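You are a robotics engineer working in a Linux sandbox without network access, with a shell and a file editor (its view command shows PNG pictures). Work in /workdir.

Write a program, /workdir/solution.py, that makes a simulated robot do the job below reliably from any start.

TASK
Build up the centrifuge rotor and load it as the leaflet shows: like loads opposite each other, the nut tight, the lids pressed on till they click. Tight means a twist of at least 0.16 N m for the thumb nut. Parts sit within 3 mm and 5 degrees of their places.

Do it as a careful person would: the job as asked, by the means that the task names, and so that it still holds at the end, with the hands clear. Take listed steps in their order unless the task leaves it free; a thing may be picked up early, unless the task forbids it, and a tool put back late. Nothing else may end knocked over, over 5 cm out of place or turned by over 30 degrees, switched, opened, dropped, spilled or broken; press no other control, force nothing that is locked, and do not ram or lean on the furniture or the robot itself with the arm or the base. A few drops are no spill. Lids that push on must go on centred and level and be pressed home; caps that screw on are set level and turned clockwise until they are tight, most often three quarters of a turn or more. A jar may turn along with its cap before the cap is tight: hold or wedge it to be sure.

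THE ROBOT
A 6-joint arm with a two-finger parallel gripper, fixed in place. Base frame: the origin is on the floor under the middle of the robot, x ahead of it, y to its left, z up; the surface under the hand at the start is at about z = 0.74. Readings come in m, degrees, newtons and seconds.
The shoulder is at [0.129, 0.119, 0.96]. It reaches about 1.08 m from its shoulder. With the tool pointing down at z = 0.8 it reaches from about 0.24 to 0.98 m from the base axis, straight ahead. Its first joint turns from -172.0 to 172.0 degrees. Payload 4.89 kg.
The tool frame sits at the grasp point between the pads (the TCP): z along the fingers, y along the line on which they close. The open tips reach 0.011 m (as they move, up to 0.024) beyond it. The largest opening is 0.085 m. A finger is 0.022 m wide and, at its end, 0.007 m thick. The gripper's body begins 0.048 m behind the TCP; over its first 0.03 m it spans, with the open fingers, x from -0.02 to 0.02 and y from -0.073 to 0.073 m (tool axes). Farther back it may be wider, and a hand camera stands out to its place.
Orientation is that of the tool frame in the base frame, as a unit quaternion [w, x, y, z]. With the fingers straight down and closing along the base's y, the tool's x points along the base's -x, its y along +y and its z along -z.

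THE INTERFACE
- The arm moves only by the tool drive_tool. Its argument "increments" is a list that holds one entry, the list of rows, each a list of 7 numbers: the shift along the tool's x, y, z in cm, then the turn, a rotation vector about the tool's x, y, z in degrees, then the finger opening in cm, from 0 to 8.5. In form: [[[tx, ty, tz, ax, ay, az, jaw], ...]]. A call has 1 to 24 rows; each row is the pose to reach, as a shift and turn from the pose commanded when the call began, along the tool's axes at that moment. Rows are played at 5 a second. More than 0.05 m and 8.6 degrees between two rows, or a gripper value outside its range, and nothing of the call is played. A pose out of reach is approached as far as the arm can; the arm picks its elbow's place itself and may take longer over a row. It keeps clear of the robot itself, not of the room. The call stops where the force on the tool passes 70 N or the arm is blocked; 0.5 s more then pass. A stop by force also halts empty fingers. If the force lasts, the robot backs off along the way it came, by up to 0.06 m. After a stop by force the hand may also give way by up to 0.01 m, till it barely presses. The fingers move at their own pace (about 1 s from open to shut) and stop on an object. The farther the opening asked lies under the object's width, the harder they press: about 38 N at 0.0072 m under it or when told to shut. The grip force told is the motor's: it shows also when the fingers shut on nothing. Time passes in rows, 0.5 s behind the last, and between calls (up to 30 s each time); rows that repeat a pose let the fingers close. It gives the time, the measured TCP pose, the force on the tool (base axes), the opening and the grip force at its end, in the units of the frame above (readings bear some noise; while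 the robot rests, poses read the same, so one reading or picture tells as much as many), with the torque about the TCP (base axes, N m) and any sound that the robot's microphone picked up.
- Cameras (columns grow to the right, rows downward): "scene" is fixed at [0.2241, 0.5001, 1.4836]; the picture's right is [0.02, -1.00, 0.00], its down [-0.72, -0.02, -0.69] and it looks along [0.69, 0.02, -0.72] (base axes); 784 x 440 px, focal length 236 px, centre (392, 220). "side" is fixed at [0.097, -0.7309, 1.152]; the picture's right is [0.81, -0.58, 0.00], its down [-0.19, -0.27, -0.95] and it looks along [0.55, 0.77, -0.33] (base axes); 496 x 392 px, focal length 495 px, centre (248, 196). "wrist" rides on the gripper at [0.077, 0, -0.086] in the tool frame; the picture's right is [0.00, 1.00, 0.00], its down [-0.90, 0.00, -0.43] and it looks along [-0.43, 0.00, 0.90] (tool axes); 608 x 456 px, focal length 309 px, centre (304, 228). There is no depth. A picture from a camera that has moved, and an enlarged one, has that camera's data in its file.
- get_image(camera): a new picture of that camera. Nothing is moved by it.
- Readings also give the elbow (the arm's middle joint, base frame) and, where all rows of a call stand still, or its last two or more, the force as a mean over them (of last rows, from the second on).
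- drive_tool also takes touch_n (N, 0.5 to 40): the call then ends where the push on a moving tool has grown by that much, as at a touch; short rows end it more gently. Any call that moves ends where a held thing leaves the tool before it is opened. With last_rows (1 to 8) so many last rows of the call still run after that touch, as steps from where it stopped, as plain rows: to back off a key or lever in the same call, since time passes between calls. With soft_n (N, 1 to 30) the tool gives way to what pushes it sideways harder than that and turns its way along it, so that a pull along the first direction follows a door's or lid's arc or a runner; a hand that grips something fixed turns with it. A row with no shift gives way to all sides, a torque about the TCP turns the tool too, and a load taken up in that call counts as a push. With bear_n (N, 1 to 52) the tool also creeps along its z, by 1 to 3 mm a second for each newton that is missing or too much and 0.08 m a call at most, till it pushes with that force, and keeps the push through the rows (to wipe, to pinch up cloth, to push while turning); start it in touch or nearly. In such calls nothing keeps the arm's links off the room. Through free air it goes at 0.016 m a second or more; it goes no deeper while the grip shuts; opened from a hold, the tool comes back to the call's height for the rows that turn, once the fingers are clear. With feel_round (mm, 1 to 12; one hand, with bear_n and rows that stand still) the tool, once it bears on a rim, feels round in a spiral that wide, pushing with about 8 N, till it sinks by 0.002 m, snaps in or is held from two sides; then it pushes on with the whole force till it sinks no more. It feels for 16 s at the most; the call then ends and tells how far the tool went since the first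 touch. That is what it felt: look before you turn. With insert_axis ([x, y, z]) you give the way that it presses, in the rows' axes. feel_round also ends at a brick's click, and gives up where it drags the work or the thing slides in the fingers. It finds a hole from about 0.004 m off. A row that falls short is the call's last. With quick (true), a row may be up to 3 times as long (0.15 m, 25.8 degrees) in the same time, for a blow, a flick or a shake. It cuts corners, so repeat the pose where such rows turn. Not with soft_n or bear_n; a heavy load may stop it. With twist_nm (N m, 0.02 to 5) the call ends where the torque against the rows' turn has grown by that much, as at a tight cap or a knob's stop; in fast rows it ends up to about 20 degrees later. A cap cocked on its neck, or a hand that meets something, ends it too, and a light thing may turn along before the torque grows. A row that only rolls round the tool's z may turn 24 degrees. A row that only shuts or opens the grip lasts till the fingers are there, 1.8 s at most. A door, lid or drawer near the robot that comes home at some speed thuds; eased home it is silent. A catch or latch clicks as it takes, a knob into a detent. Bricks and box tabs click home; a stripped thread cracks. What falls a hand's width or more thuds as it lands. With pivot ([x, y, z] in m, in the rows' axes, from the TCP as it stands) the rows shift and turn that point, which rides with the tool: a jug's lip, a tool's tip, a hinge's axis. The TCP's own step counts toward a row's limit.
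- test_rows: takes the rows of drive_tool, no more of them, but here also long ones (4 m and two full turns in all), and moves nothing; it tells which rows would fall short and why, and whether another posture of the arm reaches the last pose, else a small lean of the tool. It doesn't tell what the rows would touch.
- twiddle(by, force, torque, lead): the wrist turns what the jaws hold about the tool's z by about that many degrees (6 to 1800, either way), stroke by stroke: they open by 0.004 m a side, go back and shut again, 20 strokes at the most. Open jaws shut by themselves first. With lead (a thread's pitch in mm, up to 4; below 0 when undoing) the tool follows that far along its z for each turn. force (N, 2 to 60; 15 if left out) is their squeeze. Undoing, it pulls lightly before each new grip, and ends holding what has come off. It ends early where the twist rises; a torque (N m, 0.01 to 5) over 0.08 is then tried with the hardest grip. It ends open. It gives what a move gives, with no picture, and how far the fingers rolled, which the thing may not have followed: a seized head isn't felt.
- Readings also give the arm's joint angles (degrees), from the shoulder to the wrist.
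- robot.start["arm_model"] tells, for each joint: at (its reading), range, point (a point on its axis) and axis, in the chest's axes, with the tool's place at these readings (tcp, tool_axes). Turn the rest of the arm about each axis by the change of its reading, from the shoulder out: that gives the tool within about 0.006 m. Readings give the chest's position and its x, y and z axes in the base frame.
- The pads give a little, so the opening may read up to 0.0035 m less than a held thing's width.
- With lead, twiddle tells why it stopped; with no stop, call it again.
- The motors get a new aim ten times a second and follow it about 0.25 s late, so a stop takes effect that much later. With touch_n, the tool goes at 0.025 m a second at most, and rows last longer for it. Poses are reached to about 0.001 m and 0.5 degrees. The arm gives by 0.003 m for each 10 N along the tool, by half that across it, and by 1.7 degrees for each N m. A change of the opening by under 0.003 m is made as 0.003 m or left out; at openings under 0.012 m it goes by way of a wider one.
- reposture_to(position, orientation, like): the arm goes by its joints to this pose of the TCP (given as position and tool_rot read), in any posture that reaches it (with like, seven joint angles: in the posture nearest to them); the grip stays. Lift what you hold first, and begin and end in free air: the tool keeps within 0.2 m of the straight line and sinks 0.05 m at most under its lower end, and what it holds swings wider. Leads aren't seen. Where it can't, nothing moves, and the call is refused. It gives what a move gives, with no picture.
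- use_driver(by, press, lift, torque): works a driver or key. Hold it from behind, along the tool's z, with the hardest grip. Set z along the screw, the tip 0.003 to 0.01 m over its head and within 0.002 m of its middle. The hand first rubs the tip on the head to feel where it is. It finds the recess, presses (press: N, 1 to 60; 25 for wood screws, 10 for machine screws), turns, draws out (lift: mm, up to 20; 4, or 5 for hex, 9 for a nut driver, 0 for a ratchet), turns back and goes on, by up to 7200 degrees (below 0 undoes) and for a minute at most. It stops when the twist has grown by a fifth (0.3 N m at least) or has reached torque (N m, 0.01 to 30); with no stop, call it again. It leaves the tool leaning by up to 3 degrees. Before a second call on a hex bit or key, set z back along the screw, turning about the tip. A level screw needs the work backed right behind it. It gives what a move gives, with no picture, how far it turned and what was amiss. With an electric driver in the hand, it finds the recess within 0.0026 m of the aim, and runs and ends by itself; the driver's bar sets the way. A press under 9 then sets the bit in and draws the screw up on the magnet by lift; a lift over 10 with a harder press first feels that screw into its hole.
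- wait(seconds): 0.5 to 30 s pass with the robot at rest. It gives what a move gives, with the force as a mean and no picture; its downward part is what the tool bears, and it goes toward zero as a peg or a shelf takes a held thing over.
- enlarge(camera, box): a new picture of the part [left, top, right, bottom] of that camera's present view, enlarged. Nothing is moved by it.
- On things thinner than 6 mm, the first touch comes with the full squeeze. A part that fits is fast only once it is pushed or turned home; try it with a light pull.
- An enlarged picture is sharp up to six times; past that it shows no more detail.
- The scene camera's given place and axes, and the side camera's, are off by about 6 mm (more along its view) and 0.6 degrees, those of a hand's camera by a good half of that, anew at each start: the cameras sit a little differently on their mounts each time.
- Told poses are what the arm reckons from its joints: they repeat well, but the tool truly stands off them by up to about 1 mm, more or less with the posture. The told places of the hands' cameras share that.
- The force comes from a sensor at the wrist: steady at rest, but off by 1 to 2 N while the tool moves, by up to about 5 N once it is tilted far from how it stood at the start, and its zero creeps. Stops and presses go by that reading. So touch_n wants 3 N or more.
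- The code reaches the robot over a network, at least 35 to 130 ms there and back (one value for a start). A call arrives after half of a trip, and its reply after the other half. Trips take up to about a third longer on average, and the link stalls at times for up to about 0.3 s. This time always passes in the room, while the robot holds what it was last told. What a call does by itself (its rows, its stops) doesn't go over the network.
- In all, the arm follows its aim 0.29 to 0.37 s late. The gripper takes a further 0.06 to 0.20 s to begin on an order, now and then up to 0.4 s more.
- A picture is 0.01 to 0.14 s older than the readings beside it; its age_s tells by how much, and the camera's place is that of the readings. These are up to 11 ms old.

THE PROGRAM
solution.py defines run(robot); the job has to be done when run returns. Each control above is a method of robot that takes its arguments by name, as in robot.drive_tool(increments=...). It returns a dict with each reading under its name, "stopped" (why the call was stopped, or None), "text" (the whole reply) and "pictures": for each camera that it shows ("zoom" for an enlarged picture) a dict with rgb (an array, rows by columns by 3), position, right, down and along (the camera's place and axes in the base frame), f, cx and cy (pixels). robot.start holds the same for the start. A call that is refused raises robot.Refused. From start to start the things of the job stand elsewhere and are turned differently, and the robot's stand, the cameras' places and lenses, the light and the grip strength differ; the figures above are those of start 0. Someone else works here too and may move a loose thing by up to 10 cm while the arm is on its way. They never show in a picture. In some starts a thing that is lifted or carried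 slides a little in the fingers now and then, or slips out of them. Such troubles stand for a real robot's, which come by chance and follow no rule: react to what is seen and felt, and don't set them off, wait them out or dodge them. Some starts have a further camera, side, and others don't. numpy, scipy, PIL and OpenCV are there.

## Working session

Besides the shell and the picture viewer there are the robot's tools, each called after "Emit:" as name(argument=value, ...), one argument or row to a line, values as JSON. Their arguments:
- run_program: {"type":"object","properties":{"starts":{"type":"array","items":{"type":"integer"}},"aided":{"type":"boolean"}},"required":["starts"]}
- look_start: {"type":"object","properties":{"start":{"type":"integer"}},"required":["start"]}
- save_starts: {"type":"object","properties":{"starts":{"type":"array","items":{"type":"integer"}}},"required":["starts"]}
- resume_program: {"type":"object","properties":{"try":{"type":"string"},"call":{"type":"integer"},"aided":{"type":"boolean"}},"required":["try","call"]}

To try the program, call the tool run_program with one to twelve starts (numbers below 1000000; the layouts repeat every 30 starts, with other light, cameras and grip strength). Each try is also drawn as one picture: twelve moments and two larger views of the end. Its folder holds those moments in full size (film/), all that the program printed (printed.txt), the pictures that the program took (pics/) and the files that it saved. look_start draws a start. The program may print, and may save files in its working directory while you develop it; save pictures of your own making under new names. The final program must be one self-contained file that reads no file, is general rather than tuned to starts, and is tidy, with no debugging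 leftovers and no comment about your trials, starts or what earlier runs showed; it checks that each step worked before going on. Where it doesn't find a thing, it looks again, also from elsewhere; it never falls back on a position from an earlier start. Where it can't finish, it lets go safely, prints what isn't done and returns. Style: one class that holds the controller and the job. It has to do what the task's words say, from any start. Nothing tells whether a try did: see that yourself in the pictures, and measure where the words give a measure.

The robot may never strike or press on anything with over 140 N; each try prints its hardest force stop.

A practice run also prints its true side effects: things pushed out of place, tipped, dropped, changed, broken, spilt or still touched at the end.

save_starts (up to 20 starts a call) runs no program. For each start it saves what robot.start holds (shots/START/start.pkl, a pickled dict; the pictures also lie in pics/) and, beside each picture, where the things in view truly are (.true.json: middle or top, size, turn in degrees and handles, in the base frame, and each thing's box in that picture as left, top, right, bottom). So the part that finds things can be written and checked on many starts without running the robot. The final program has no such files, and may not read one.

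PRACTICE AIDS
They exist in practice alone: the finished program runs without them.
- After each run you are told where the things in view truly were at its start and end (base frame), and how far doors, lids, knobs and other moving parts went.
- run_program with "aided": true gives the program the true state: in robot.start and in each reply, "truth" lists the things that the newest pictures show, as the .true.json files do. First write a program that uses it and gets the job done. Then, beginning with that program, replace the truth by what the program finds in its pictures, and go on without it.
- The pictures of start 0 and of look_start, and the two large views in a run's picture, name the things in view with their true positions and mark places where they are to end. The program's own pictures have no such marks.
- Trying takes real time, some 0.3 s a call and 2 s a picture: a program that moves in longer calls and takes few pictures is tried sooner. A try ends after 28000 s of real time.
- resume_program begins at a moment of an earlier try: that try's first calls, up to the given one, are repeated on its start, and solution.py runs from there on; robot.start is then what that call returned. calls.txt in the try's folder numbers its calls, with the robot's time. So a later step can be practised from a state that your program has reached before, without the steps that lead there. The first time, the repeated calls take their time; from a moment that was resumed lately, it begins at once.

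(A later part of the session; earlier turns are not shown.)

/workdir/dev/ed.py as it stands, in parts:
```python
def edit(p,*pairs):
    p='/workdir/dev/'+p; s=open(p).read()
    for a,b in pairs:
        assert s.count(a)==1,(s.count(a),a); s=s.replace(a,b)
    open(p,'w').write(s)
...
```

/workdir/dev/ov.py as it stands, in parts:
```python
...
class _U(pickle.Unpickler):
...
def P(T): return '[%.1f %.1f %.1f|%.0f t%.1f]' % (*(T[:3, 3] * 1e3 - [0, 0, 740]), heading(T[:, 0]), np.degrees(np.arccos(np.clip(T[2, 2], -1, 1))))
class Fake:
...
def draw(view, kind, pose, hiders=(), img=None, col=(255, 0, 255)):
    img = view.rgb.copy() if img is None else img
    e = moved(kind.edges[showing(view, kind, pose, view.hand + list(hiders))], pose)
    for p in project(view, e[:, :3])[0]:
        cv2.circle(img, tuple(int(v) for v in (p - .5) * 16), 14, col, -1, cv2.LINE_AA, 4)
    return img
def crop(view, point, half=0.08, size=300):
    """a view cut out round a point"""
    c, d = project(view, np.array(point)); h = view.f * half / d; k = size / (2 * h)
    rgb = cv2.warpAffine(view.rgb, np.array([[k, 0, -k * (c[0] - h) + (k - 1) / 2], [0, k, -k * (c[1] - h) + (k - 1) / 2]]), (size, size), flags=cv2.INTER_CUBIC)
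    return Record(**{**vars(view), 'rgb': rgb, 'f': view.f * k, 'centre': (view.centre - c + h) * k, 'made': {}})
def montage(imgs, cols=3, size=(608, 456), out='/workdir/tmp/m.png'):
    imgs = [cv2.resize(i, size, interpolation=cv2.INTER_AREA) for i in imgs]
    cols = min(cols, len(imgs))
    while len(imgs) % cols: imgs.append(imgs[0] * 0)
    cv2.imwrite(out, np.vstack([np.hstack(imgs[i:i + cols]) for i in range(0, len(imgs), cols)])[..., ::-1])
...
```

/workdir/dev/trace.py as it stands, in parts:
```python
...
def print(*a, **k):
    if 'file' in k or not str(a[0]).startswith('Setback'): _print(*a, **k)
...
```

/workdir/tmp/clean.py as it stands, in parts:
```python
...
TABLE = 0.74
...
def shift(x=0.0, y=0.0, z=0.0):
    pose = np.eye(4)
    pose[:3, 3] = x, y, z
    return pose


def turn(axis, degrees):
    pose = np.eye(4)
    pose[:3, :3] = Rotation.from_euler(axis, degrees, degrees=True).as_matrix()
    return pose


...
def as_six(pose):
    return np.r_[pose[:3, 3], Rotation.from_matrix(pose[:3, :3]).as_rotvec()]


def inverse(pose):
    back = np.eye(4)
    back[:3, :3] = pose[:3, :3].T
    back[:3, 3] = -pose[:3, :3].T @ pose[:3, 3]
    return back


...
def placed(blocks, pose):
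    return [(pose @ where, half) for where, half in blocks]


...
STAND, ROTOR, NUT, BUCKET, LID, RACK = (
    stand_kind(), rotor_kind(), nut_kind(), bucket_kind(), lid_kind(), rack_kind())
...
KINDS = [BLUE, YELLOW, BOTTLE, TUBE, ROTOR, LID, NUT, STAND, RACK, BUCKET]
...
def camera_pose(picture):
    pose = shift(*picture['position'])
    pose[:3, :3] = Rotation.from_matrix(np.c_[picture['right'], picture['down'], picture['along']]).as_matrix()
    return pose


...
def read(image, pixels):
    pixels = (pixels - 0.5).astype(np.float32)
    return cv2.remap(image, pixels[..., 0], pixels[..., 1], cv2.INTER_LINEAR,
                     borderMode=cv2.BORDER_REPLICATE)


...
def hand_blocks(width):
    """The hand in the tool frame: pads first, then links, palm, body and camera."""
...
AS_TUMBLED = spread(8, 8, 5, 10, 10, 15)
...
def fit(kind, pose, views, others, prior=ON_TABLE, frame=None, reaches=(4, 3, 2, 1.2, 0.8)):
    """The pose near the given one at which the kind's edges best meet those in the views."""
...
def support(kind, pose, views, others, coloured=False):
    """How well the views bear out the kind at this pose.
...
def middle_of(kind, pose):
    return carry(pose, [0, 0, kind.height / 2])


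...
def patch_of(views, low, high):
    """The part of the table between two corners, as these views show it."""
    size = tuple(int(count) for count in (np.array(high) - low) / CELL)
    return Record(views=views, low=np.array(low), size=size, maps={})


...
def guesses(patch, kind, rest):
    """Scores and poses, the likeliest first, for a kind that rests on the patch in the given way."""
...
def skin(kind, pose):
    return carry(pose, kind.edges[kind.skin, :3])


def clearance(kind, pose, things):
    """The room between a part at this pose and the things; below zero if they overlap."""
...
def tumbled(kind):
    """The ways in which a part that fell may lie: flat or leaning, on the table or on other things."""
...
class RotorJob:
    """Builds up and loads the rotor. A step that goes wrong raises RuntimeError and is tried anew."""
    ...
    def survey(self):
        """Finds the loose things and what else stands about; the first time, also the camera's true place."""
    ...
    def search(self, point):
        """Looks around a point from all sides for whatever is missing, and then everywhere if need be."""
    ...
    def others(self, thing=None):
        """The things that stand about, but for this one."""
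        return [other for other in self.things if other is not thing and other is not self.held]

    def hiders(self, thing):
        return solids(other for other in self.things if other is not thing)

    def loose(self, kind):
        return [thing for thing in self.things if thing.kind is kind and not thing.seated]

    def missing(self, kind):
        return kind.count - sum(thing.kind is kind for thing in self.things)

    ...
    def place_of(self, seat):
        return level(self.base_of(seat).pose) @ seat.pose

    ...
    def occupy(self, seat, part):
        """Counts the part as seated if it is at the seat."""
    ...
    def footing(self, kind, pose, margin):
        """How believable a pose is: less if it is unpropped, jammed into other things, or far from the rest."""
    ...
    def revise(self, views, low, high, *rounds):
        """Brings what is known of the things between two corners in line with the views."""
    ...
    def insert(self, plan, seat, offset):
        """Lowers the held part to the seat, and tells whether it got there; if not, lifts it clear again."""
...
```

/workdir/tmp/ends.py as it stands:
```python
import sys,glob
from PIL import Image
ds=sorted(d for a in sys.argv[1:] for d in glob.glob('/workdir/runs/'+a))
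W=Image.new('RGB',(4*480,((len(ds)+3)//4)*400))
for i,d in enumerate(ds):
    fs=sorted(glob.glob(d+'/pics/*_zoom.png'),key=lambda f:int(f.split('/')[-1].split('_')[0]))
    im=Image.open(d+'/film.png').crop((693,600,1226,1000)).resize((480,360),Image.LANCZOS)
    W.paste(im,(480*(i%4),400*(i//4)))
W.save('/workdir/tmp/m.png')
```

View /workdir/runs/035_start148/film.png

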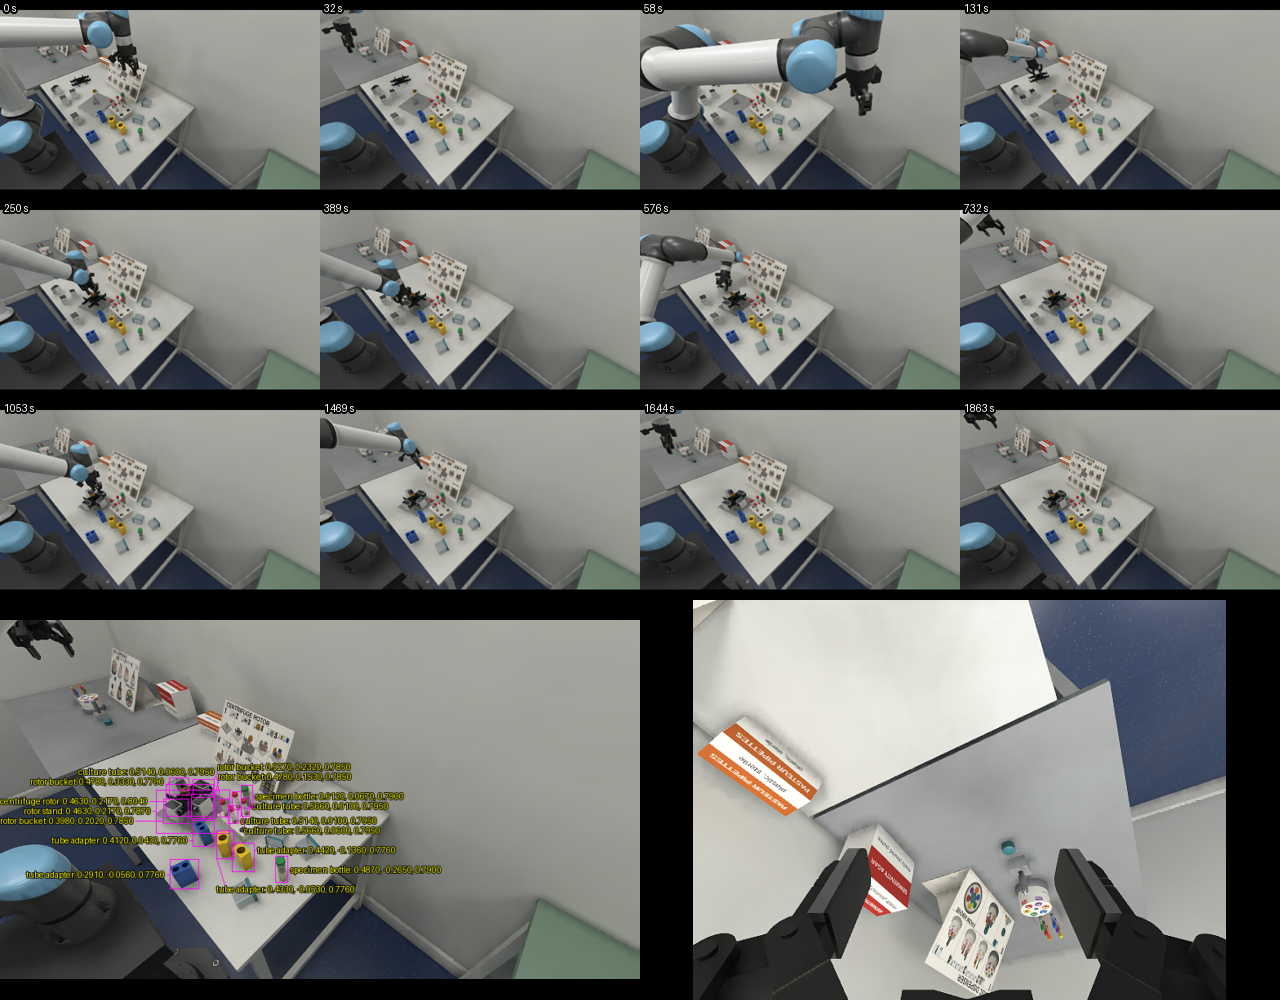

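```bash
cd /workdir; cat > tmp/calls.py <<'E'
import sys,glob,re
d=sys.argv[1]
calls=[l.split() for l in open(d+'/calls.txt')]
pc=[int(c[0]) for c in calls if c[3] in('get_image','enlarge')]
fs=[f for f in sorted(glob.glob(d+'/pics/*.png'),key=lambda f:int(f.split('/')[-1].split('_')[0])) if not f.split('/')[-1].startswith('000_')]
if __name__=='__main__':
    print(len(pc),len(fs))
    s=''.join(c[3][0] for c in calls)
    print([(m.start()+1,calls[m.start()][1]) for m in re.finditer('(t+d+g){3,}',s)])
    print([(m.start()+1,m.end()) for m in re.finditer('(?<!t)(dg){10,}',s)])
    print([int(c[0]) for c in calls if c[3]=='enlarge' and int(c[0])>140])
E
python3 tmp/calls.py runs/035_start148; ls runs/035_start148/pics | head -5; cat runs/035_start148/pics/004_wrist.json
```

```text
383 383
[(58, '70.3'), (158, '412.7'), (265, '600.4'), (336, '733.2'), (415, '870.0'), (476, '1054.4'), (548, '1186.6'), (627, '1324.2'), (698, '1457.8'), (777, '1595.3'), (848, '1725.8')]
[(2, 57), (171, 234), (278, 333), (349, 412), (490, 545), (561, 624), (640, 695), (711, 774), (790, 845), (861, 924)]
[144, 150, 239, 246, 252, 257, 432, 439, 440, 444, 450, 456, 462, 463, 467, 473]
000_scene.json
000_scene.png
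000_side.json
000_side.png
000_wrist.json
{"position": [0.3701, -0.4612, 1.2301], "right": [0.5606, -0.8281, -0.003], "down": [-0.8011, -0.5433, 0.2509], "along": [-0.2094, -0.1383, -0.968], "f": 308.7, "cx": 304.0, "cy": 228.0, "age_s": 0.027}
```

```bash
cd /workdir; cat > tmp/pm.py <<'E'
import sys,json,glob,cv2,numpy as np
d=sys.argv[1]
exec(open('/workdir/tmp/calls.py').read().split('if __name__')[0])
im=[]
for c in map(int,sys.argv[2:]):
    i=int(np.argmin([abs(p-c) for p in pc])); a=cv2.imread(fs[i]); cv2.putText(a,str(pc[i]),(5,25),0,.8,(0,0,255),2); im.append(cv2.resize(a,(480,360),interpolation=cv2.INTER_AREA))
while len(im)%4: im.append(im[0]*0)
cv2.imwrite('/workdir/tmp/m.png',np.vstack([np.hstack(im[i:i+4]) for i in range(0,len(im),4)]))
E
python3 tmp/pm.py runs/035_start148 160 163 166 169 267 270 273 276 478 481 484 487
```

```text
(no output)
```

View /workdir/tmp/m.png

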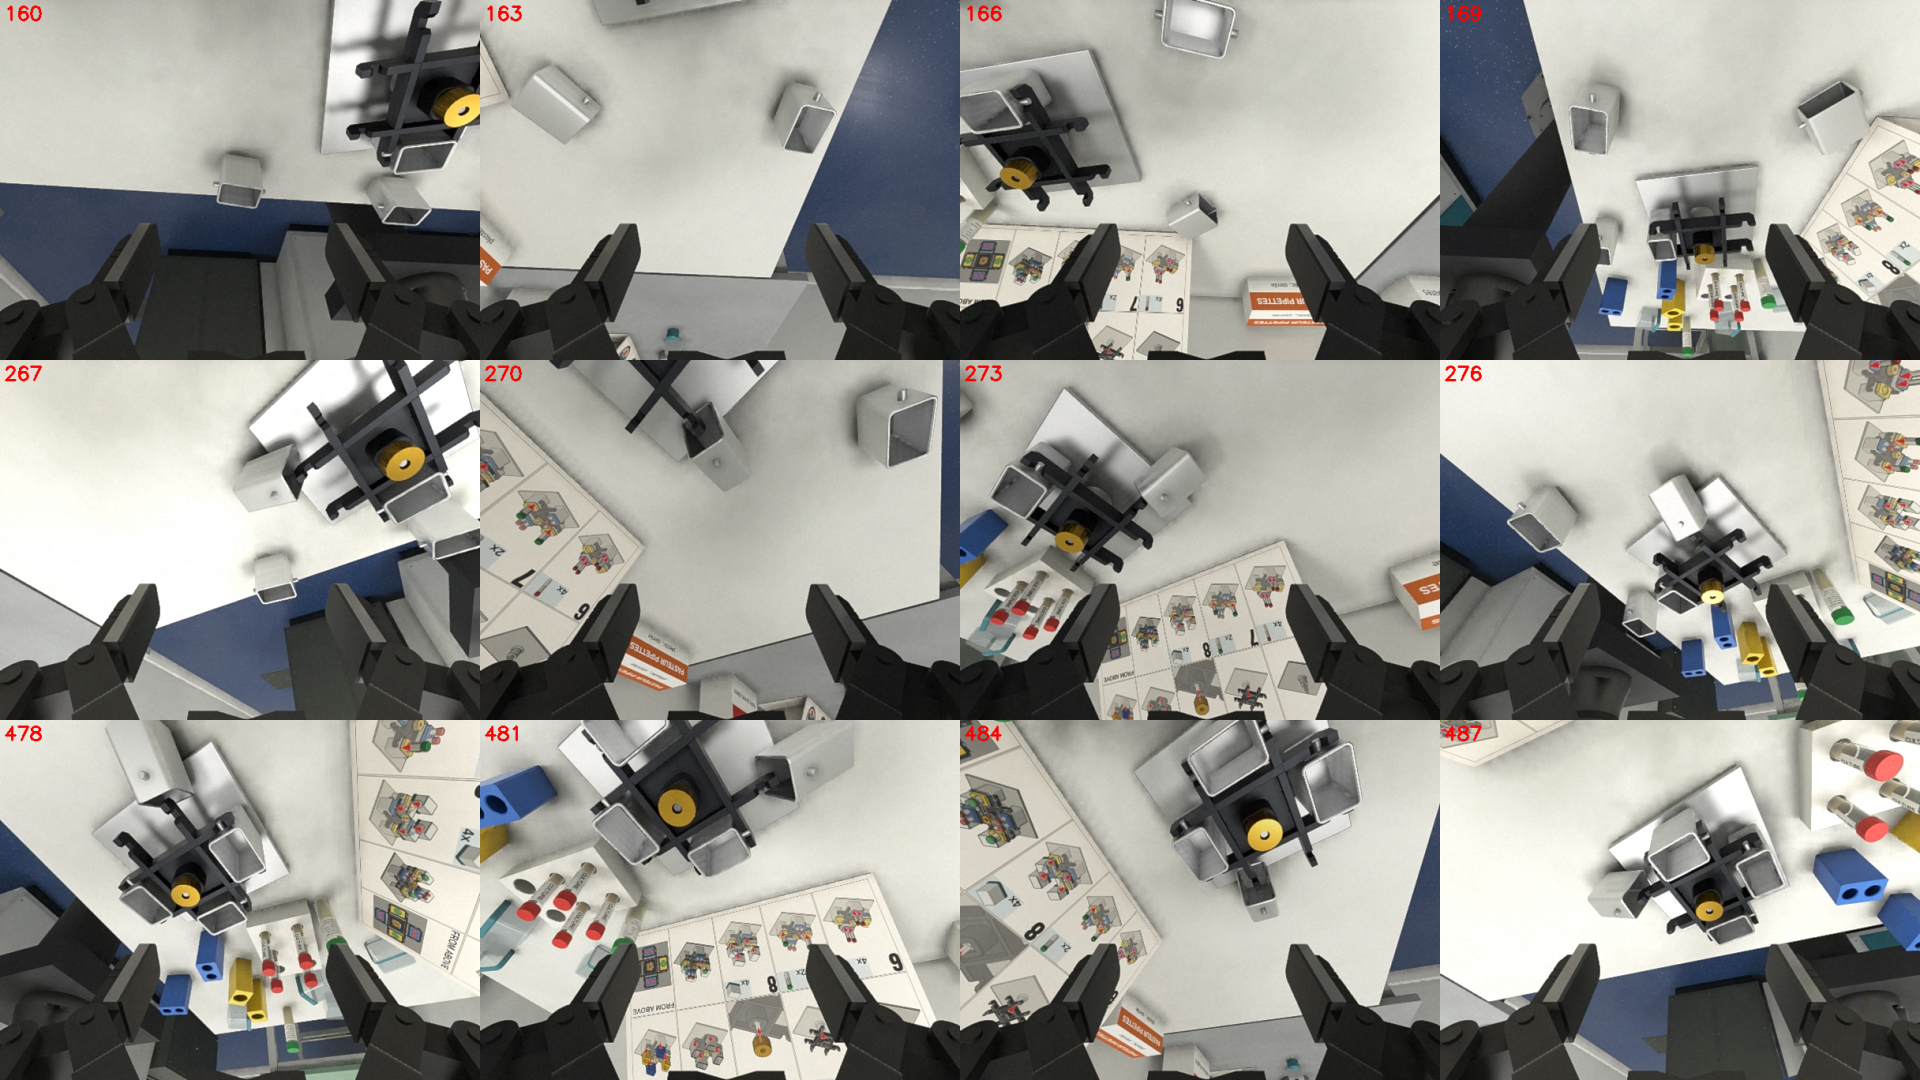

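```bash
cd /workdir; ls shots | head -40 | tr '\n' ' '; cat > tmp/off.py <<'E'
"""rebuilds the job of a run without harness from its pictures"""
import sys,json,pickle; sys.path.insert(0,'/workdir/dev')
from ov import *
d='/workdir/runs/035_start148'
calls=[l.split() for l in open(d+'/calls.txt')]
pc=[int(c[0]) for c in calls if c[3] in('get_image','enlarge')]
fs=[f for f in sorted(glob.glob(d+'/pics/*.png'),key=lambda f:int(f.split('/')[-1].split('_')[0])) if not f.split('/')[-1].startswith('000_')]
def shot(f):
    s=json.load(open(f[:-3]+'json')); s['rgb']=cv2.imread(f)[...,::-1].copy(); return s
def view(job,call):
    s=shot(fs[pc.index(call)]); tool=camera_pose(s)@inverse(job.told_mount)
    return Record(rgb=s['rgb'], f=s['f'], centre=np.array([s['cx'], s['cy']]), tool=tool, pose=tool@job.mount, hand=placed(hand_blocks(.085)[:-3], tool), made={}, white=job.cast*max(np.percentile(s['rgb'][::4, ::4].mean(2), 92), 30))
class Pk(pickle.Pickler):
    def persistent_id(s,o):
        for k in KINDS:
            if o is k: return k.name
def save(job,n): Pk(open('/workdir/tmp/%s.pkl'%n,'wb')).dump({k:v for k,v in vars(job).items() if k not in('robot','drive','travel','look_at','picture')})
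def load(n):
    import ov
    job=RotorJob.__new__(RotorJob); vars(job).update(ov._U(open('/workdir/tmp/%s.pkl'%n,'rb')).load()); job.robot=Fake(); return job
if __name__=='__main__':
    st=pickle.load(open('/workdir/shots/28/start.pkl','rb')) if os.path.exists('/workdir/shots/28/start.pkl') else pickle.load(open(glob.glob('/workdir/runs/*_start118/rec.pkl')[0],'rb'))['start']
    rob=Fake(); rob.start=st; job=RotorJob(rob)
    job.first=shot(d+'/pics/000_wrist.png')
    print(job.told_mount.round(4), camera_pose(job.first)[:3,3], camera_pose(st['pictures']['wrist'])[:3,3])
    it=iter(pc); job.drive=lambda *a,**k:None; job.look_at=lambda *a:None; job.picture=lambda:view(job,next(it))
    job.survey(); print([t.kind.name[:3]+P(t.pose) for t in job.things]); save(job,'j148')
E
time python3 tmp/off.py
```

```text
0 1 10 11 12 13 14 15 16 17 18 19 2 20 21 22 23 24 25 26 27 28 29 3 4 5 6 7 8 9 [[-1.000e-03 -9.029e-01 -4.298e-01  7.760e-02]
 [ 1.000e+00 -7.000e-04 -1.000e-03 -7.000e-04]
 [ 6.000e-04 -4.298e-01  9.029e-01 -8.810e-02]
 [ 0.000e+00  0.000e+00  0.000e+00  1.000e+00]] [ 0.5229 -0.0875  1.1823] [ 0.2919 -0.2286  1.1734]
['sta[462.3 217.0 -0.0|13 t0.0]', 'rac[538.7 9.5 0.0|-90 t0.0]', 'rot[519.5 608.0 -0.0|78 t0.0]', 'blu[411.0 42.0 0.0|83 t0.0]', 'blu[289.9 -56.9 0.0|166 t0.0]', 'yel[432.0 -53.2 0.0|52 t0.0]', 'buc[289.7 156.6 0.0|88 t0.0]', 'lid[704.9 -50.7 23.6|20 t92.6]', 'yel[441.2 -136.1 0.0|88 t0.0]', 'lid[634.3 -257.6 23.6|-101 t92.6]', 'lid[397.8 -237.5 23.6|-106 t92.6]', 'lid[544.4 -158.4 23.6|112 t92.6]', 'buc[310.4 401.4 -0.0|82 t0.0]', 'buc[390.0 426.7 -0.0|78 t0.0]', 'nut[528.9 370.4 -0.0|-3 t0.0]', 'buc[315.5 581.1 0.0|41 t0.0]', 'bot[486.0 -265.6 0.0|-5 t0.0]', 'bot[610.4 66.8 -0.0|3 t0.0]', 'tub[564.7 9.8 5.0|3 t0.0]', 'tub[564.7 59.8 5.0|-2 t0.0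]', 'tub[512.8 9.7 5.0|-3 t0.0]', 'tub[512.7 59.7 5.0|1 t0.0]']
real	1m4.899s
user	1m10.691s
sys	0m3.957s
```

```bash
cd /workdir; cat > tmp/o2.py <<'E'
import sys; sys.path.insert(0,'/workdir/tmp')
from off import *
def state(n):
    job=load('j148')
    T=job.things; rot=job.loose(ROTOR)[0]
    rot.pose=job.place_of(job.seats[0])@turn('z',90); job.occupy(job.seats[0],rot)
    nut=job.loose(NUT)[0]; nut.pose=job.place_of(job.seats[1])@shift(z=-.009); job.seats[1].part=nut; nut.seated=job.seats[1].done=True
    B=sorted(job.loose(BUCKET),key=lambda b:-b.pose[1,3])
    job.things=job.others(B[1])
    for b,s in list(zip([B[0],B[2],B[3]],[job.seats[2],job.seats[3],job.seats[5]]))[:n]:
        b.pose=job.place_of(s); job.occupy(s,b)
    return job
if __name__=='__main__':
  imgs=[]
  for n,cs in [(1,(267,270,273,276)),(3,(478,481,484,487))][int(sys.argv[1]):][:1]:
    job=state(n); print([t.kind.name[:3]+P(t.pose) for t in job.things if t.kind is BUCKET])
    views=[view(job,c) for c in cs]; found=[]
    cand=job.candidates
    def c(patch,kind,rests):
        r=cand(patch,kind,rests); found.extend(r); return r
    job.candidates=c; t=time.time()
    p=np.array([.47,.33]); job.revise(views,p-.24,p+.24,(lying_flat,.42),(tumbled,.3))
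    print(time.time()-t,'missing',[k.name for k in KINDS if job.missing(k)],[t.kind.name[:3]+P(t.pose) for t in job.things if t.stray])
    job.things=[t for t in job.things if not t.stray]
    for f in sorted(found,key=lambda f:-f.rating)[:6]:
        print(P(f.pose),(middle_of(f.kind,f.pose)*1e3).round(),'q%.2f r%.2f foot %.2f clear %.1f'%(f.share,f.rating,job.footing(f.kind,f.pose,.003),1e3*clearance(f.kind,f.pose,job.things)))
    f=max(found,key=lambda f:f.rating); np.save('tmp/b148_%d.npy'%n,f.pose)
    for v in views: v=crop(v,[.478,.333,.779],.09,400); imgs.append(draw(v,BUCKET,f.pose,job.hiders(None)))
  montage(imgs,4,(400,400),'/workdir/tmp/m%s.png'%sys.argv[1])
E
python3 tmp/o2.py 0 > tmp/o0.txt & python3 tmp/o2.py 1; wait; cat tmp/o0.txt; python3 -c "
import cv2,numpy as np; cv2.imwrite('tmp/m.png',np.vstack([cv2.imread('tmp/m%d.png'%i) for i in (0,1)]))"
```

```text
['buc[447.4 281.4 11.7|13 t0.0]', 'buc[526.7 231.9 11.7|-77 t0.0]', 'buc[397.9 202.1 11.7|103 t0.0]']
5.149618625640869 missing [] ['buc[477.1 152.9 12.9|-167 t0.2]']
['buc[289.7 156.6 0.0|88 t0.0]', 'buc[310.4 401.4 -0.0|82 t0.0]', 'buc[397.9 202.1 11.7|103 t0.0]']
137.68116974830627 missing [] ['buc[518.4 137.0 72.4|94 t87.8]']
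[523.6 122.9 107.8|112 t88.5] [555. 133. 849.] q0.34 r0.04 foot 0.60 clear 16.3
[584.2 139.6 81.6|-91 t91.9] [551. 138. 820.] q0.29 r0.03 foot 1.00 clear 2.0
[518.4 137.0 72.4|94 t87.8] [551. 138. 814.] q0.30 r0.03 foot 1.00 clear 2.2
[517.2 144.5 80.8|99 t86.3] [550. 146. 823.] q0.31 r0.03 foot 1.00 clear 2.2
[522.4 164.4 126.7|105 t89.6] [554. 173. 867.] q0.31 r0.03 foot 0.60 clear 27.2
[585.5 147.5 124.4|112 t96.7] [553. 140. 861.] q0.33 r0.03 foot 0.60 clear 22.6Traceback (most recent call last):
  File "/workdir/tmp/o2.py", line 27, in <module>
    f=max(found,key=lambda f:f.rating); np.save('tmp/b148_%d.npy'%n,f.pose)
ValueError: max() iterable argument is empty
Traceback (most recent call last):
  File "<string>", line 2, in <module>
    import cv2,numpy as np; cv2.imwrite('tmp/m.png',np.vstack([cv2.imread('tmp/m%d.png'%i) for i in (0,1)]))
                                                    ~~~~~~~~~^^^^^^^^^^^^^^^^^^^^^^^^^^^^^^^^^^^^^^^^^^^^^^
ValueError: all the input array dimensions except for the concatenation axis must match exactly, but along dimension 1, the array at index 0 has size 1600 and the array at index 1 has size 1824
```

View /workdir/tmp/m.png

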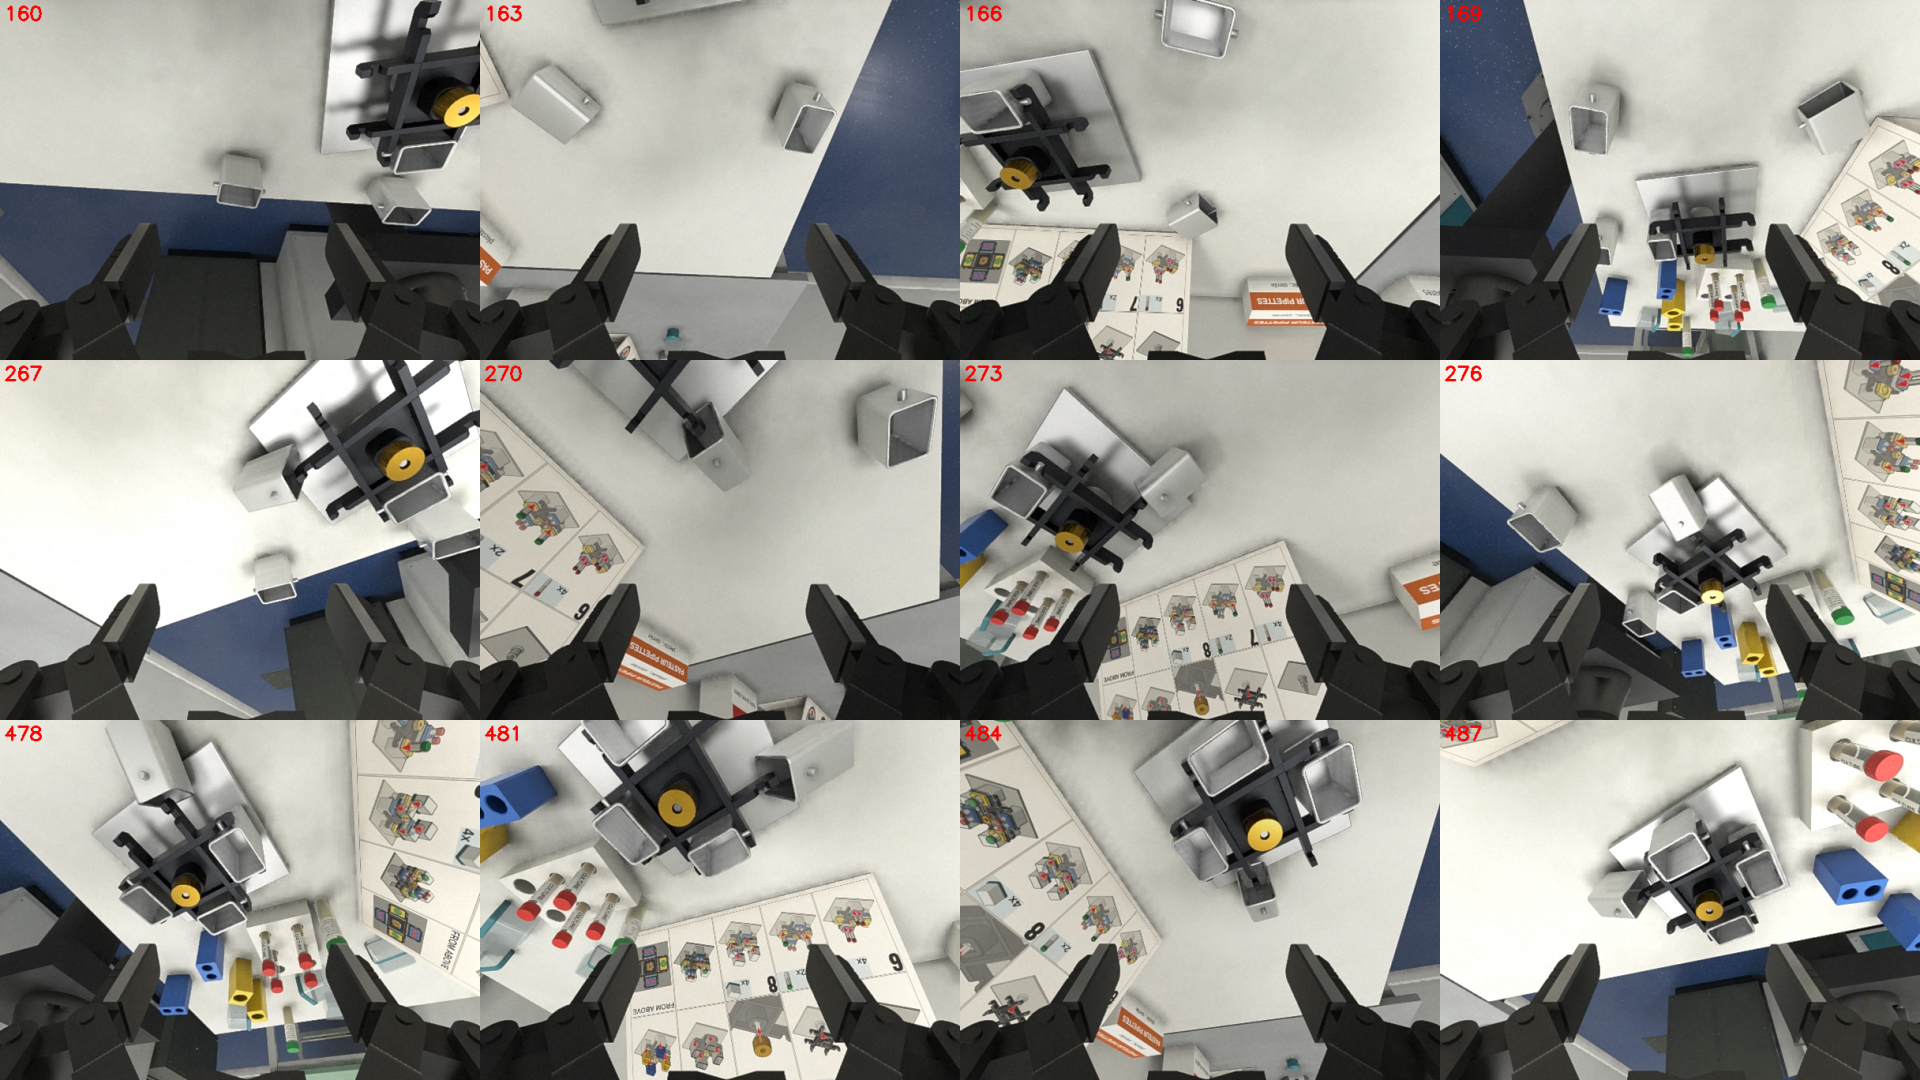

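```bash
cd /workdir; sed -i 's/\[job.seats\[2\],job.seats\[3\],job.seats\[5\]\]/[job.seats[2],job.seats[3],job.seats[5]] if n==1 else [job.seats[2],job.seats[3],job.seats[5]]/' tmp/o2.py; cat > tmp/o3.py <<'E'
import sys; sys.path.insert(0,'/workdir/tmp')
from o2 import *
job=state(1); print([P(job.place_of(s)) for s in job.seats[2:6]])
views=[view(job,c) for c in (267,270,273,276)]
H=job.hiders(None); best=[]
for yaw in range(-110,-60,10):
  for tip in (55,65,75,85):
    p=shift(.478,.333,.779)@turn('z',yaw)@turn('y',tip)@shift(z=-.033)
    best.append(support(BUCKET,fit(BUCKET,p,views,H,AS_TUMBLED,reaches=(8,6,5,4,3,2,1.5)),views,H,True))
best.sort(key=lambda f:-f.rating)
for f in best[:8]: print(P(f.pose),(middle_of(f.kind,f.pose)*1e3).round(),'q%.2f r%.2f foot %.2f %.2f clear %.1f low %.1f'%(f.share,f.rating,job.footing(f.kind,f.pose,.003),job.footing(f.kind,f.pose,.012),1e3*clearance(f.kind,f.pose,job.things),1e3*(skin(BUCKET,f.pose)[:,2].min()-TABLE)))
T=best[0].pose; np.save('tmp/b148.npy',T); print(T.round(3))
montage([draw(crop(v,[.478,.333,.779],.09,400),BUCKET,T,H) for v in views],4,(400,400))
p=np.array([.47,.33]); patch=patch_of(views,p-.24,p+.24)
allg=[(s,g,i) for i,rest in enumerate(tumbled(BUCKET)) for s,g in guesses(patch,BUCKET,rest)]
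allg.sort(key=lambda g:-g[0]); print(len(allg),[round(float(allg[k][0]),3) for k in (0,100,300,1000,3000)])
def dist(g):
    return min((np.linalg.norm(middle_of(BUCKET,g)-middle_of(BUCKET,T))*1e3,np.degrees(np.linalg.norm(as_six(inverse(T@s)@g)[3:]))) for s in (np.eye(4),turn('z',180),))
def ang(g): return min(np.degrees(np.linalg.norm(as_six(inverse(T@s)@g)[3:])) for s in (np.eye(4),turn('z',180),turn('x',180),turn('y',180)))
n=0
for k,(s,g,i) in enumerate(allg):
    if dist(g)[0]<14 and ang(g)<25: print(k,'%.3f'%s,P(g),'%.0f mm %.0f deg'%(dist(g)[0],ang(g)),'foot',job.footing(BUCKET,g,.012)); n+=1
    if n>12: break
print([(round(float(s),2),(middle_of(BUCKET,g)*1e3).round().tolist()) for s,g,i in allg[:300:15]])
E
time python3 tmp/o3.py
```

```text
['[397.9 202.1 11.7|103 t0.0]', '[526.7 231.9 11.7|-77 t0.0]', '[477.2 152.6 11.7|-167 t0.0]', '[447.4 281.4 11.7|13 t0.0]']
[474.7 361.8 26.6|-86 t64.9] [477. 332. 781.] q0.52 r0.20 foot 0.60 1.00 clear -3.1 low 1.2
[474.8 362.1 26.8|-86 t65.4] [477. 332. 781.] q0.52 r0.20 foot 1.00 1.00 clear -2.8 low 1.2
[474.8 362.0 26.7|-86 t65.1] [477. 332. 781.] q0.52 r0.20 foot 1.00 1.00 clear -2.9 low 1.2
[474.8 362.1 26.7|-86 t65.3] [477. 332. 781.] q0.51 r0.19 foot 1.00 1.00 clear -2.9 low 1.2
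[474.9 362.1 26.8|-86 t65.5] [477. 332. 781.] q0.51 r0.19 foot 1.00 1.00 clear -2.8 low 1.2
[475.0 362.1 26.7|-86 t65.3] [477. 332. 781.] q0.51 r0.19 foot 1.00 1.00 clear -2.9 low 1.1
[474.8 362.2 26.8|-86 t65.7] [477. 332. 780.] q0.50 r0.19 foot 1.00 1.00 clear -2.7 low 1.2
[475.0 362.2 26.8|-86 t65.6] [477. 332. 780.] q0.50 r0.18 foot 1.00 1.00 clear -2.7 low 1.1
[[ 0.032  0.998  0.059  0.475]
 [-0.423  0.067 -0.904  0.362]
 [-0.905  0.004  0.424  0.767]
 [ 0.     0.     0.     1.   ]]
26630 [0.525, 0.377, 0.318, 0.253, 0.2]
3247 0.196 [473.0 374.7 40.6|-90 t80.3] 12 mm 16 deg foot 1.0
7327 0.160 [478.2 307.0 49.2|94 t105.0] 7 mm 10 deg foot 1.0
7399 0.160 [482.0 301.1 60.8|130 t120.0] 7 mm 21 deg foot 1.0
7533 0.159 [476.0 358.9 24.1|90 t60.0] 2 mm 6 deg foot 1.0
9043 0.151 [476.0 301.1 58.0|90 t120.0] 2 mm 6 deg foot 1.0
13899 0.133 [473.8 301.4 60.8|58 t120.0] 8 mm 22 deg foot 1.0
18142 0.121 [476.0 365.1 27.5|90 t75.0] 5 mm 11 deg foot 1.0
19115 0.119 [482.0 371.1 39.5|90 t75.0] 12 mm 11 deg foot 1.0
[(0.52, [548.0, 183.0, 881.0]), (0.46, [560.0, 177.0, 841.0]), (0.43, [500.0, 144.0, 861.0]), (0.41, [482.0, 153.0, 889.0]), (0.4, [518.0, 144.0, 854.0]), (0.39, [545.0, 180.0, 869.0]), (0.38, [611.0, 180.0, 841.0]), (0.38, [536.0, 168.0, 853.0]), (0.37, [557.0, 141.0, 841.0]), (0.36, [542.0, 183.0, 849.0]), (0.35, [542.0, 195.0, 867.0]), (0.35, [512.0, 189.0, 836.0]), (0.35, [572.0, 159.0, 823.0]), (0.34, [503.0, 162.0, 853.0]), (0.34, [518.0, 141.0, 831.0]), (0.33, [644.0, 141.0, 821.0]), (0.33, [617.0, 183.0, 853.0]), (0.33, [545.0, 195.0, 889.0]), (0.32, [581.0, 150.0, 829.0]), (0.32, [554.0, 150.0, 837.0])]
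real	1m11.519s
user	1m11.510s
sys	0m0.232s
```

View /workdir/tmp/m.png

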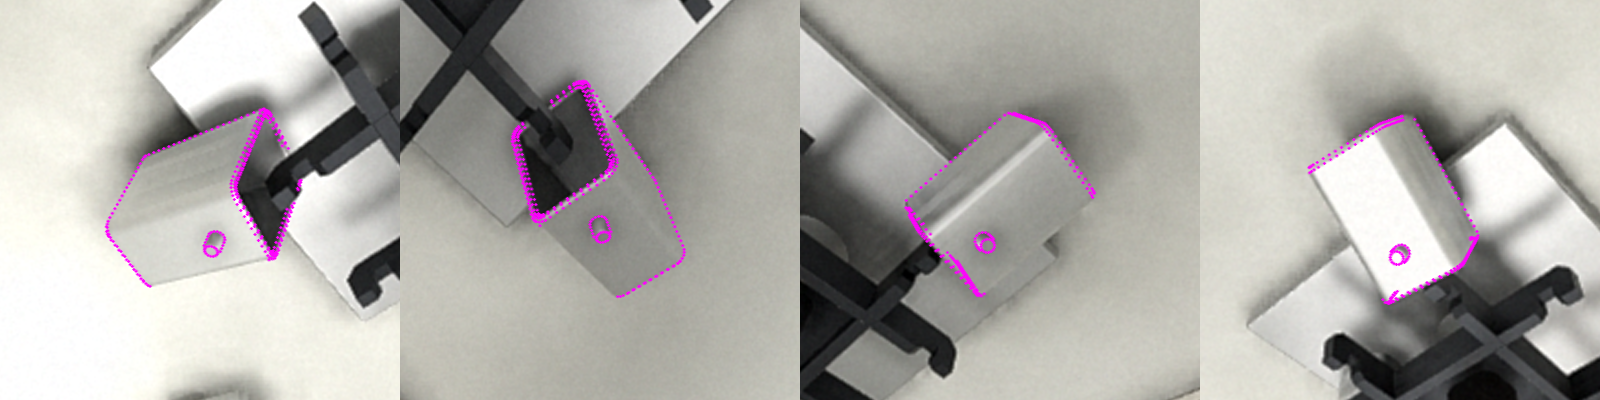

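```bash
cd /workdir; cat tmp/tc4.py; python3 - <<'E'
import glob,re
for f in sorted(glob.glob('runs/0[123]*/log.txt')):
    for l in open(f):
        m=re.search(r'^ *\d+ +(\d+) +add -> (.*?)\[(\S+) (\S+) (\S+)\|(\S+) t(\S+)\](.*)',l)
        if m:
            c,k,x,y,z,h,t,rest=m.groups(); z=float(z); t=float(t)
            flat=(t<2 and abs(z)<6) or (abs(t-90)<3.5 and min(abs(z-v) for v in {'bucket':(20,),'lid':(23.6,32.4),'nut':(15.1,),'tube':(8,),'bottle':(12,),'rotor':(0,)}.get(k,(16.5,25.5)))<1.5) or t>178
            if not flat and glob.glob(f[:-7]+'snap/r%s.pkl'%c): print(f[5:-8]+':'+c,k,x,y,z,h,t,rest)
E
```

```text
import sys; sys.path.insert(0,'dev'); sys.path.insert(0,'tmp')
from ov import *
for a in sys.argv[1:]:
    name,call=a.split(':'); call=int(call)
    r=Run(name); job,views,low,high=r.revise(call); t0=time.process_time()
    before=list(job.things); F=[]; c=job.candidates; job.candidates=lambda *a:(lambda x:(F.extend(x),x)[1])(c(*a))
    job.revise(views,low,high,(lying_flat,.42),(tumbled,.3))
    print(name,call,'%.0fs'%(time.process_time()-t0),'missing',[k.name for k in KINDS for _ in range(job.missing(k))])
    print('   gone',[t.kind.name+P(t.pose) for t in before if not any(t is u for u in job.things)])
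    new=[t for t in job.things if not any(t is u for u in before)]
    print('   new ',[t.kind.name+P(t.pose)+''.join(' q%.2f r%.2f'%(f.share,f.rating) for f in F if f.pose is t.pose) for t in new],flush=True)
    job.things=[t for t in job.things if not any(t is u for u in new)]; shown=[]
    for k in KINDS:
        fs=[f for f in sorted(F,key=lambda f:-f.rating) if f.kind is k]; seen=[]
        for f in fs:
            if len(seen)<4 and all(np.linalg.norm(middle_of(k,f.pose)-middle_of(k,g.pose))>0.01 or abs(f.pose[:3,2]@g.pose[:3,2]-1)>.05 for g in seen):
                seen.append(f); print('      ',k.name,P(f.pose),'q%.2f r%.2f'%(f.share,f.rating),'foot %.2f'%job.footing(k,f.pose,3*MM),middle_of(k,f.pose).round(3))
        shown+=seen[:1]
    montage([draw(crop(v,middle_of(f.kind,f.pose),0.09,340),f.kind,f.pose,job.hiders(None)) for f in shown for v in views],4,(340,340),'/workdir/tmp/m_%s_%d.png'%(name,call))
015_start27:253 bucket 789.0 -117.9 54.4 48 101.5 
015_start4:191 bucket 684.4 117.3 96.3 108 121.4 
015_start4:228 bucket 766.4 -47.4 65.1 116 87.0 
015_start5:281 bucket 863.7 -22.2 74.0 -11 91.6 
015_start5:313 bucket 656.7 -177.4 63.7 50 87.4 
015_start5:327 bucket 816.4 -30.6 97.0 -107 121.6 
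015_start5:399 bucket 573.6 -66.8 36.1 93 86.8 
015_start5:483 bucket 885.0 -36.9 45.3 -7 90.8 
015_start5:497 bucket 1029.7 120.3 41.6 -132 89.5 
015_start5:512 bucket 1004.0 -37.1 33.2 117 90.5 
015_start5:527 bucket 842.4 -58.8 28.4 -92 86.2 
015_start5:541 bucket 963.0 136.6 44.7 -105 92.1 
015_start5:614 lid 450.3 -369.5 24.0 131 94.4 
015_start5:614 bucket 921.3 -88.8 73.3 3 90.3 
015_start5:629 bucket 974.4 -54.3 28.1 87 86.0 
015_start5:710 bucket 938.1 -43.4 44.3 2 88.7 
015_start5:724 bucket 747.3 50.5 68.8 -179 91.1 
015_start5:799 bucket 933.9 -88.9 47.8 2 90.4 
018_start16:446 bottle 689.5 306.1 21.8 13 4.3 
018_start16:526 bottle 691.2 310.6 21.3 14 2.1 
019_start21:220 bucket 493.3 278.7 11.5 0 1.0 
019_start21:333 tube 563.2 133.2 10.8 -5 0.6  q0.58 r0.10
019_start25:115 nut 692.9 315.8 11.9 0 0.6  q0.73 r0.15
019_start26:93 rotor 528.7 317.3 10.2 18 0.0  q0.53 r1.09
020_start22:94 rotor 763.9 371.6 33.7 15 26.9  q0.64 r1.46
021_start24:93 rotor 682.0 408.9 36.1 -159 27.4  q0.53 r0.90
021_start24:182 rotor 684.1 405.1 36.6 -159 27.7  q0.55 r1.24
022_start28:146 bucket 438.5 335.6 72.3 -57 164.2  q0.60 r0.28
023_start25:351 blue adapter 669.4 273.7 93.2 -116 88.7  q0.67 r0.43
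026_start41:116 nut 690.9 61.7 9.8 -74 44.9  q0.67 r0.12
026_start41:548 bucket 470.4 433.0 28.6 -39 80.3  q0.62 r0.27
026_start43:95 rotor 534.0 204.7 98.2 -16 168.1  q0.52 r0.95
026_start43:131 rotor 533.6 204.7 98.1 -14 167.6  q0.53 r0.98
026_start43:150 rotor 533.6 204.6 98.0 -13 168.0  q0.51 r0.99
026_start43:168 rotor 533.6 204.7 98.0 -12 167.8  q0.54 r1.04
026_start43:187 rotor 533.3 204.6 97.9 -9 167.5  q0.53 r0.98
026_start43:206 rotor 536.1 199.4 45.7 8 0.1 
026_start43:438 bucket 530.1 -20.6 63.7 124 90.5  q0.32 r0.03
026_start43:524 bucket 335.4 304.8 28.6 -48 80.3  q0.59 r0.26
026_start43:630 bucket 596.9 537.8 28.3 -137 79.7  q0.63 r0.28
026_start43:717 bucket 532.0 393.1 28.6 -59 80.3  q0.56 r0.23
026_start43:741 bucket 532.0 393.1 28.6 -59 80.3  q0.58 r0.23
026_start43:765 bucket 531.9 393.0 28.6 -59 80.3  q0.62 r0.28
026_start44:211 bucket 854.9 -12.8 4.7 77 4.1  q0.31 r0.07
026_start44:310 bucket 679.7 14.8 58.4 -162 45.5  q0.59 r0.31
026_start45:278 blue adapter 506.7 403.0 26.9 -147 97.1  q0.76 r0.39
026_start45:534 blue adapter 633.6 -81.7 23.2 -79 66.1  q0.63 r0.39
026_start45:711 yellow adapter 614.9 421.9 22.9 -94 90.1  q0.71 r0.38
026_start45:729 yellow adapter 615.3 424.0 22.6 -93 90.6  q0.69 r0.42
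026_start45:748 yellow adapter 615.6 425.6 22.3 -91 90.2  q0.69 r0.43
026_start45:766 yellow adapter 615.9 427.5 22.3 -90 90.4  q0.68 r0.38
026_start45:784 yellow adapter 616.1 428.3 21.9 -90 90.2  q0.68 r0.42
026_start45:803 yellow adapter 616.0 428.7 22.2 -90 90.6  q0.69 r0.43
026_start45:821 yellow adapter 615.9 428.8 22.0 -89 90.3  q0.68 r0.39
026_start45:839 yellow adapter 616.1 429.0 22.2 -89 90.6  q0.70 r0.43
026_start45:858 yellow adapter 616.5 429.8 21.9 -89 90.6  q0.68 r0.43
026_start46:280 yellow adapter 712.0 179.0 74.9 -171 18.6  q0.67 r0.39
026_start46:665 lid 768.1 257.9 78.7 101 16.6  q0.53 r0.38
026_start47:175 rotor 497.7 257.2 10.2 65 0.1  q0.61 r0.82
026_start47:495 blue adapter 318.1 103.5 44.9 28 83.1  q0.36 r0.08
027_start41:194 bucket 612.5 144.4 60.4 -97 49.0  q0.60 r0.31
028_start44:684 tube 813.2 5.0 5.2 -178 87.9  q0.48 r0.13
030_start113:260 blue adapter 455.7 127.2 17.5 153 81.7  q0.63 r0.32
030_start113:284 blue adapter 455.0 128.8 17.9 150 82.0  q0.62 r0.37
034_start140:328 yellow adapter 577.2 315.8 93.0 13 76.9  q0.67 r0.41
034_start141:347 yellow adapter 544.4 75.1 30.3 -62 90.8  q0.63 r0.37
```

```bash
cd /workdir; cmp solution.py old/final_035.py && echo same; wc -l solution.py; ls runs | tail -12; python3 tmp/ends.py '035_*'
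```

```text
same
1654 solution.py
034_start137
034_start138
034_start139
034_start140
034_start141
035_start142
035_start143
035_start144
035_start145
035_start146
035_start147
035_start148
```

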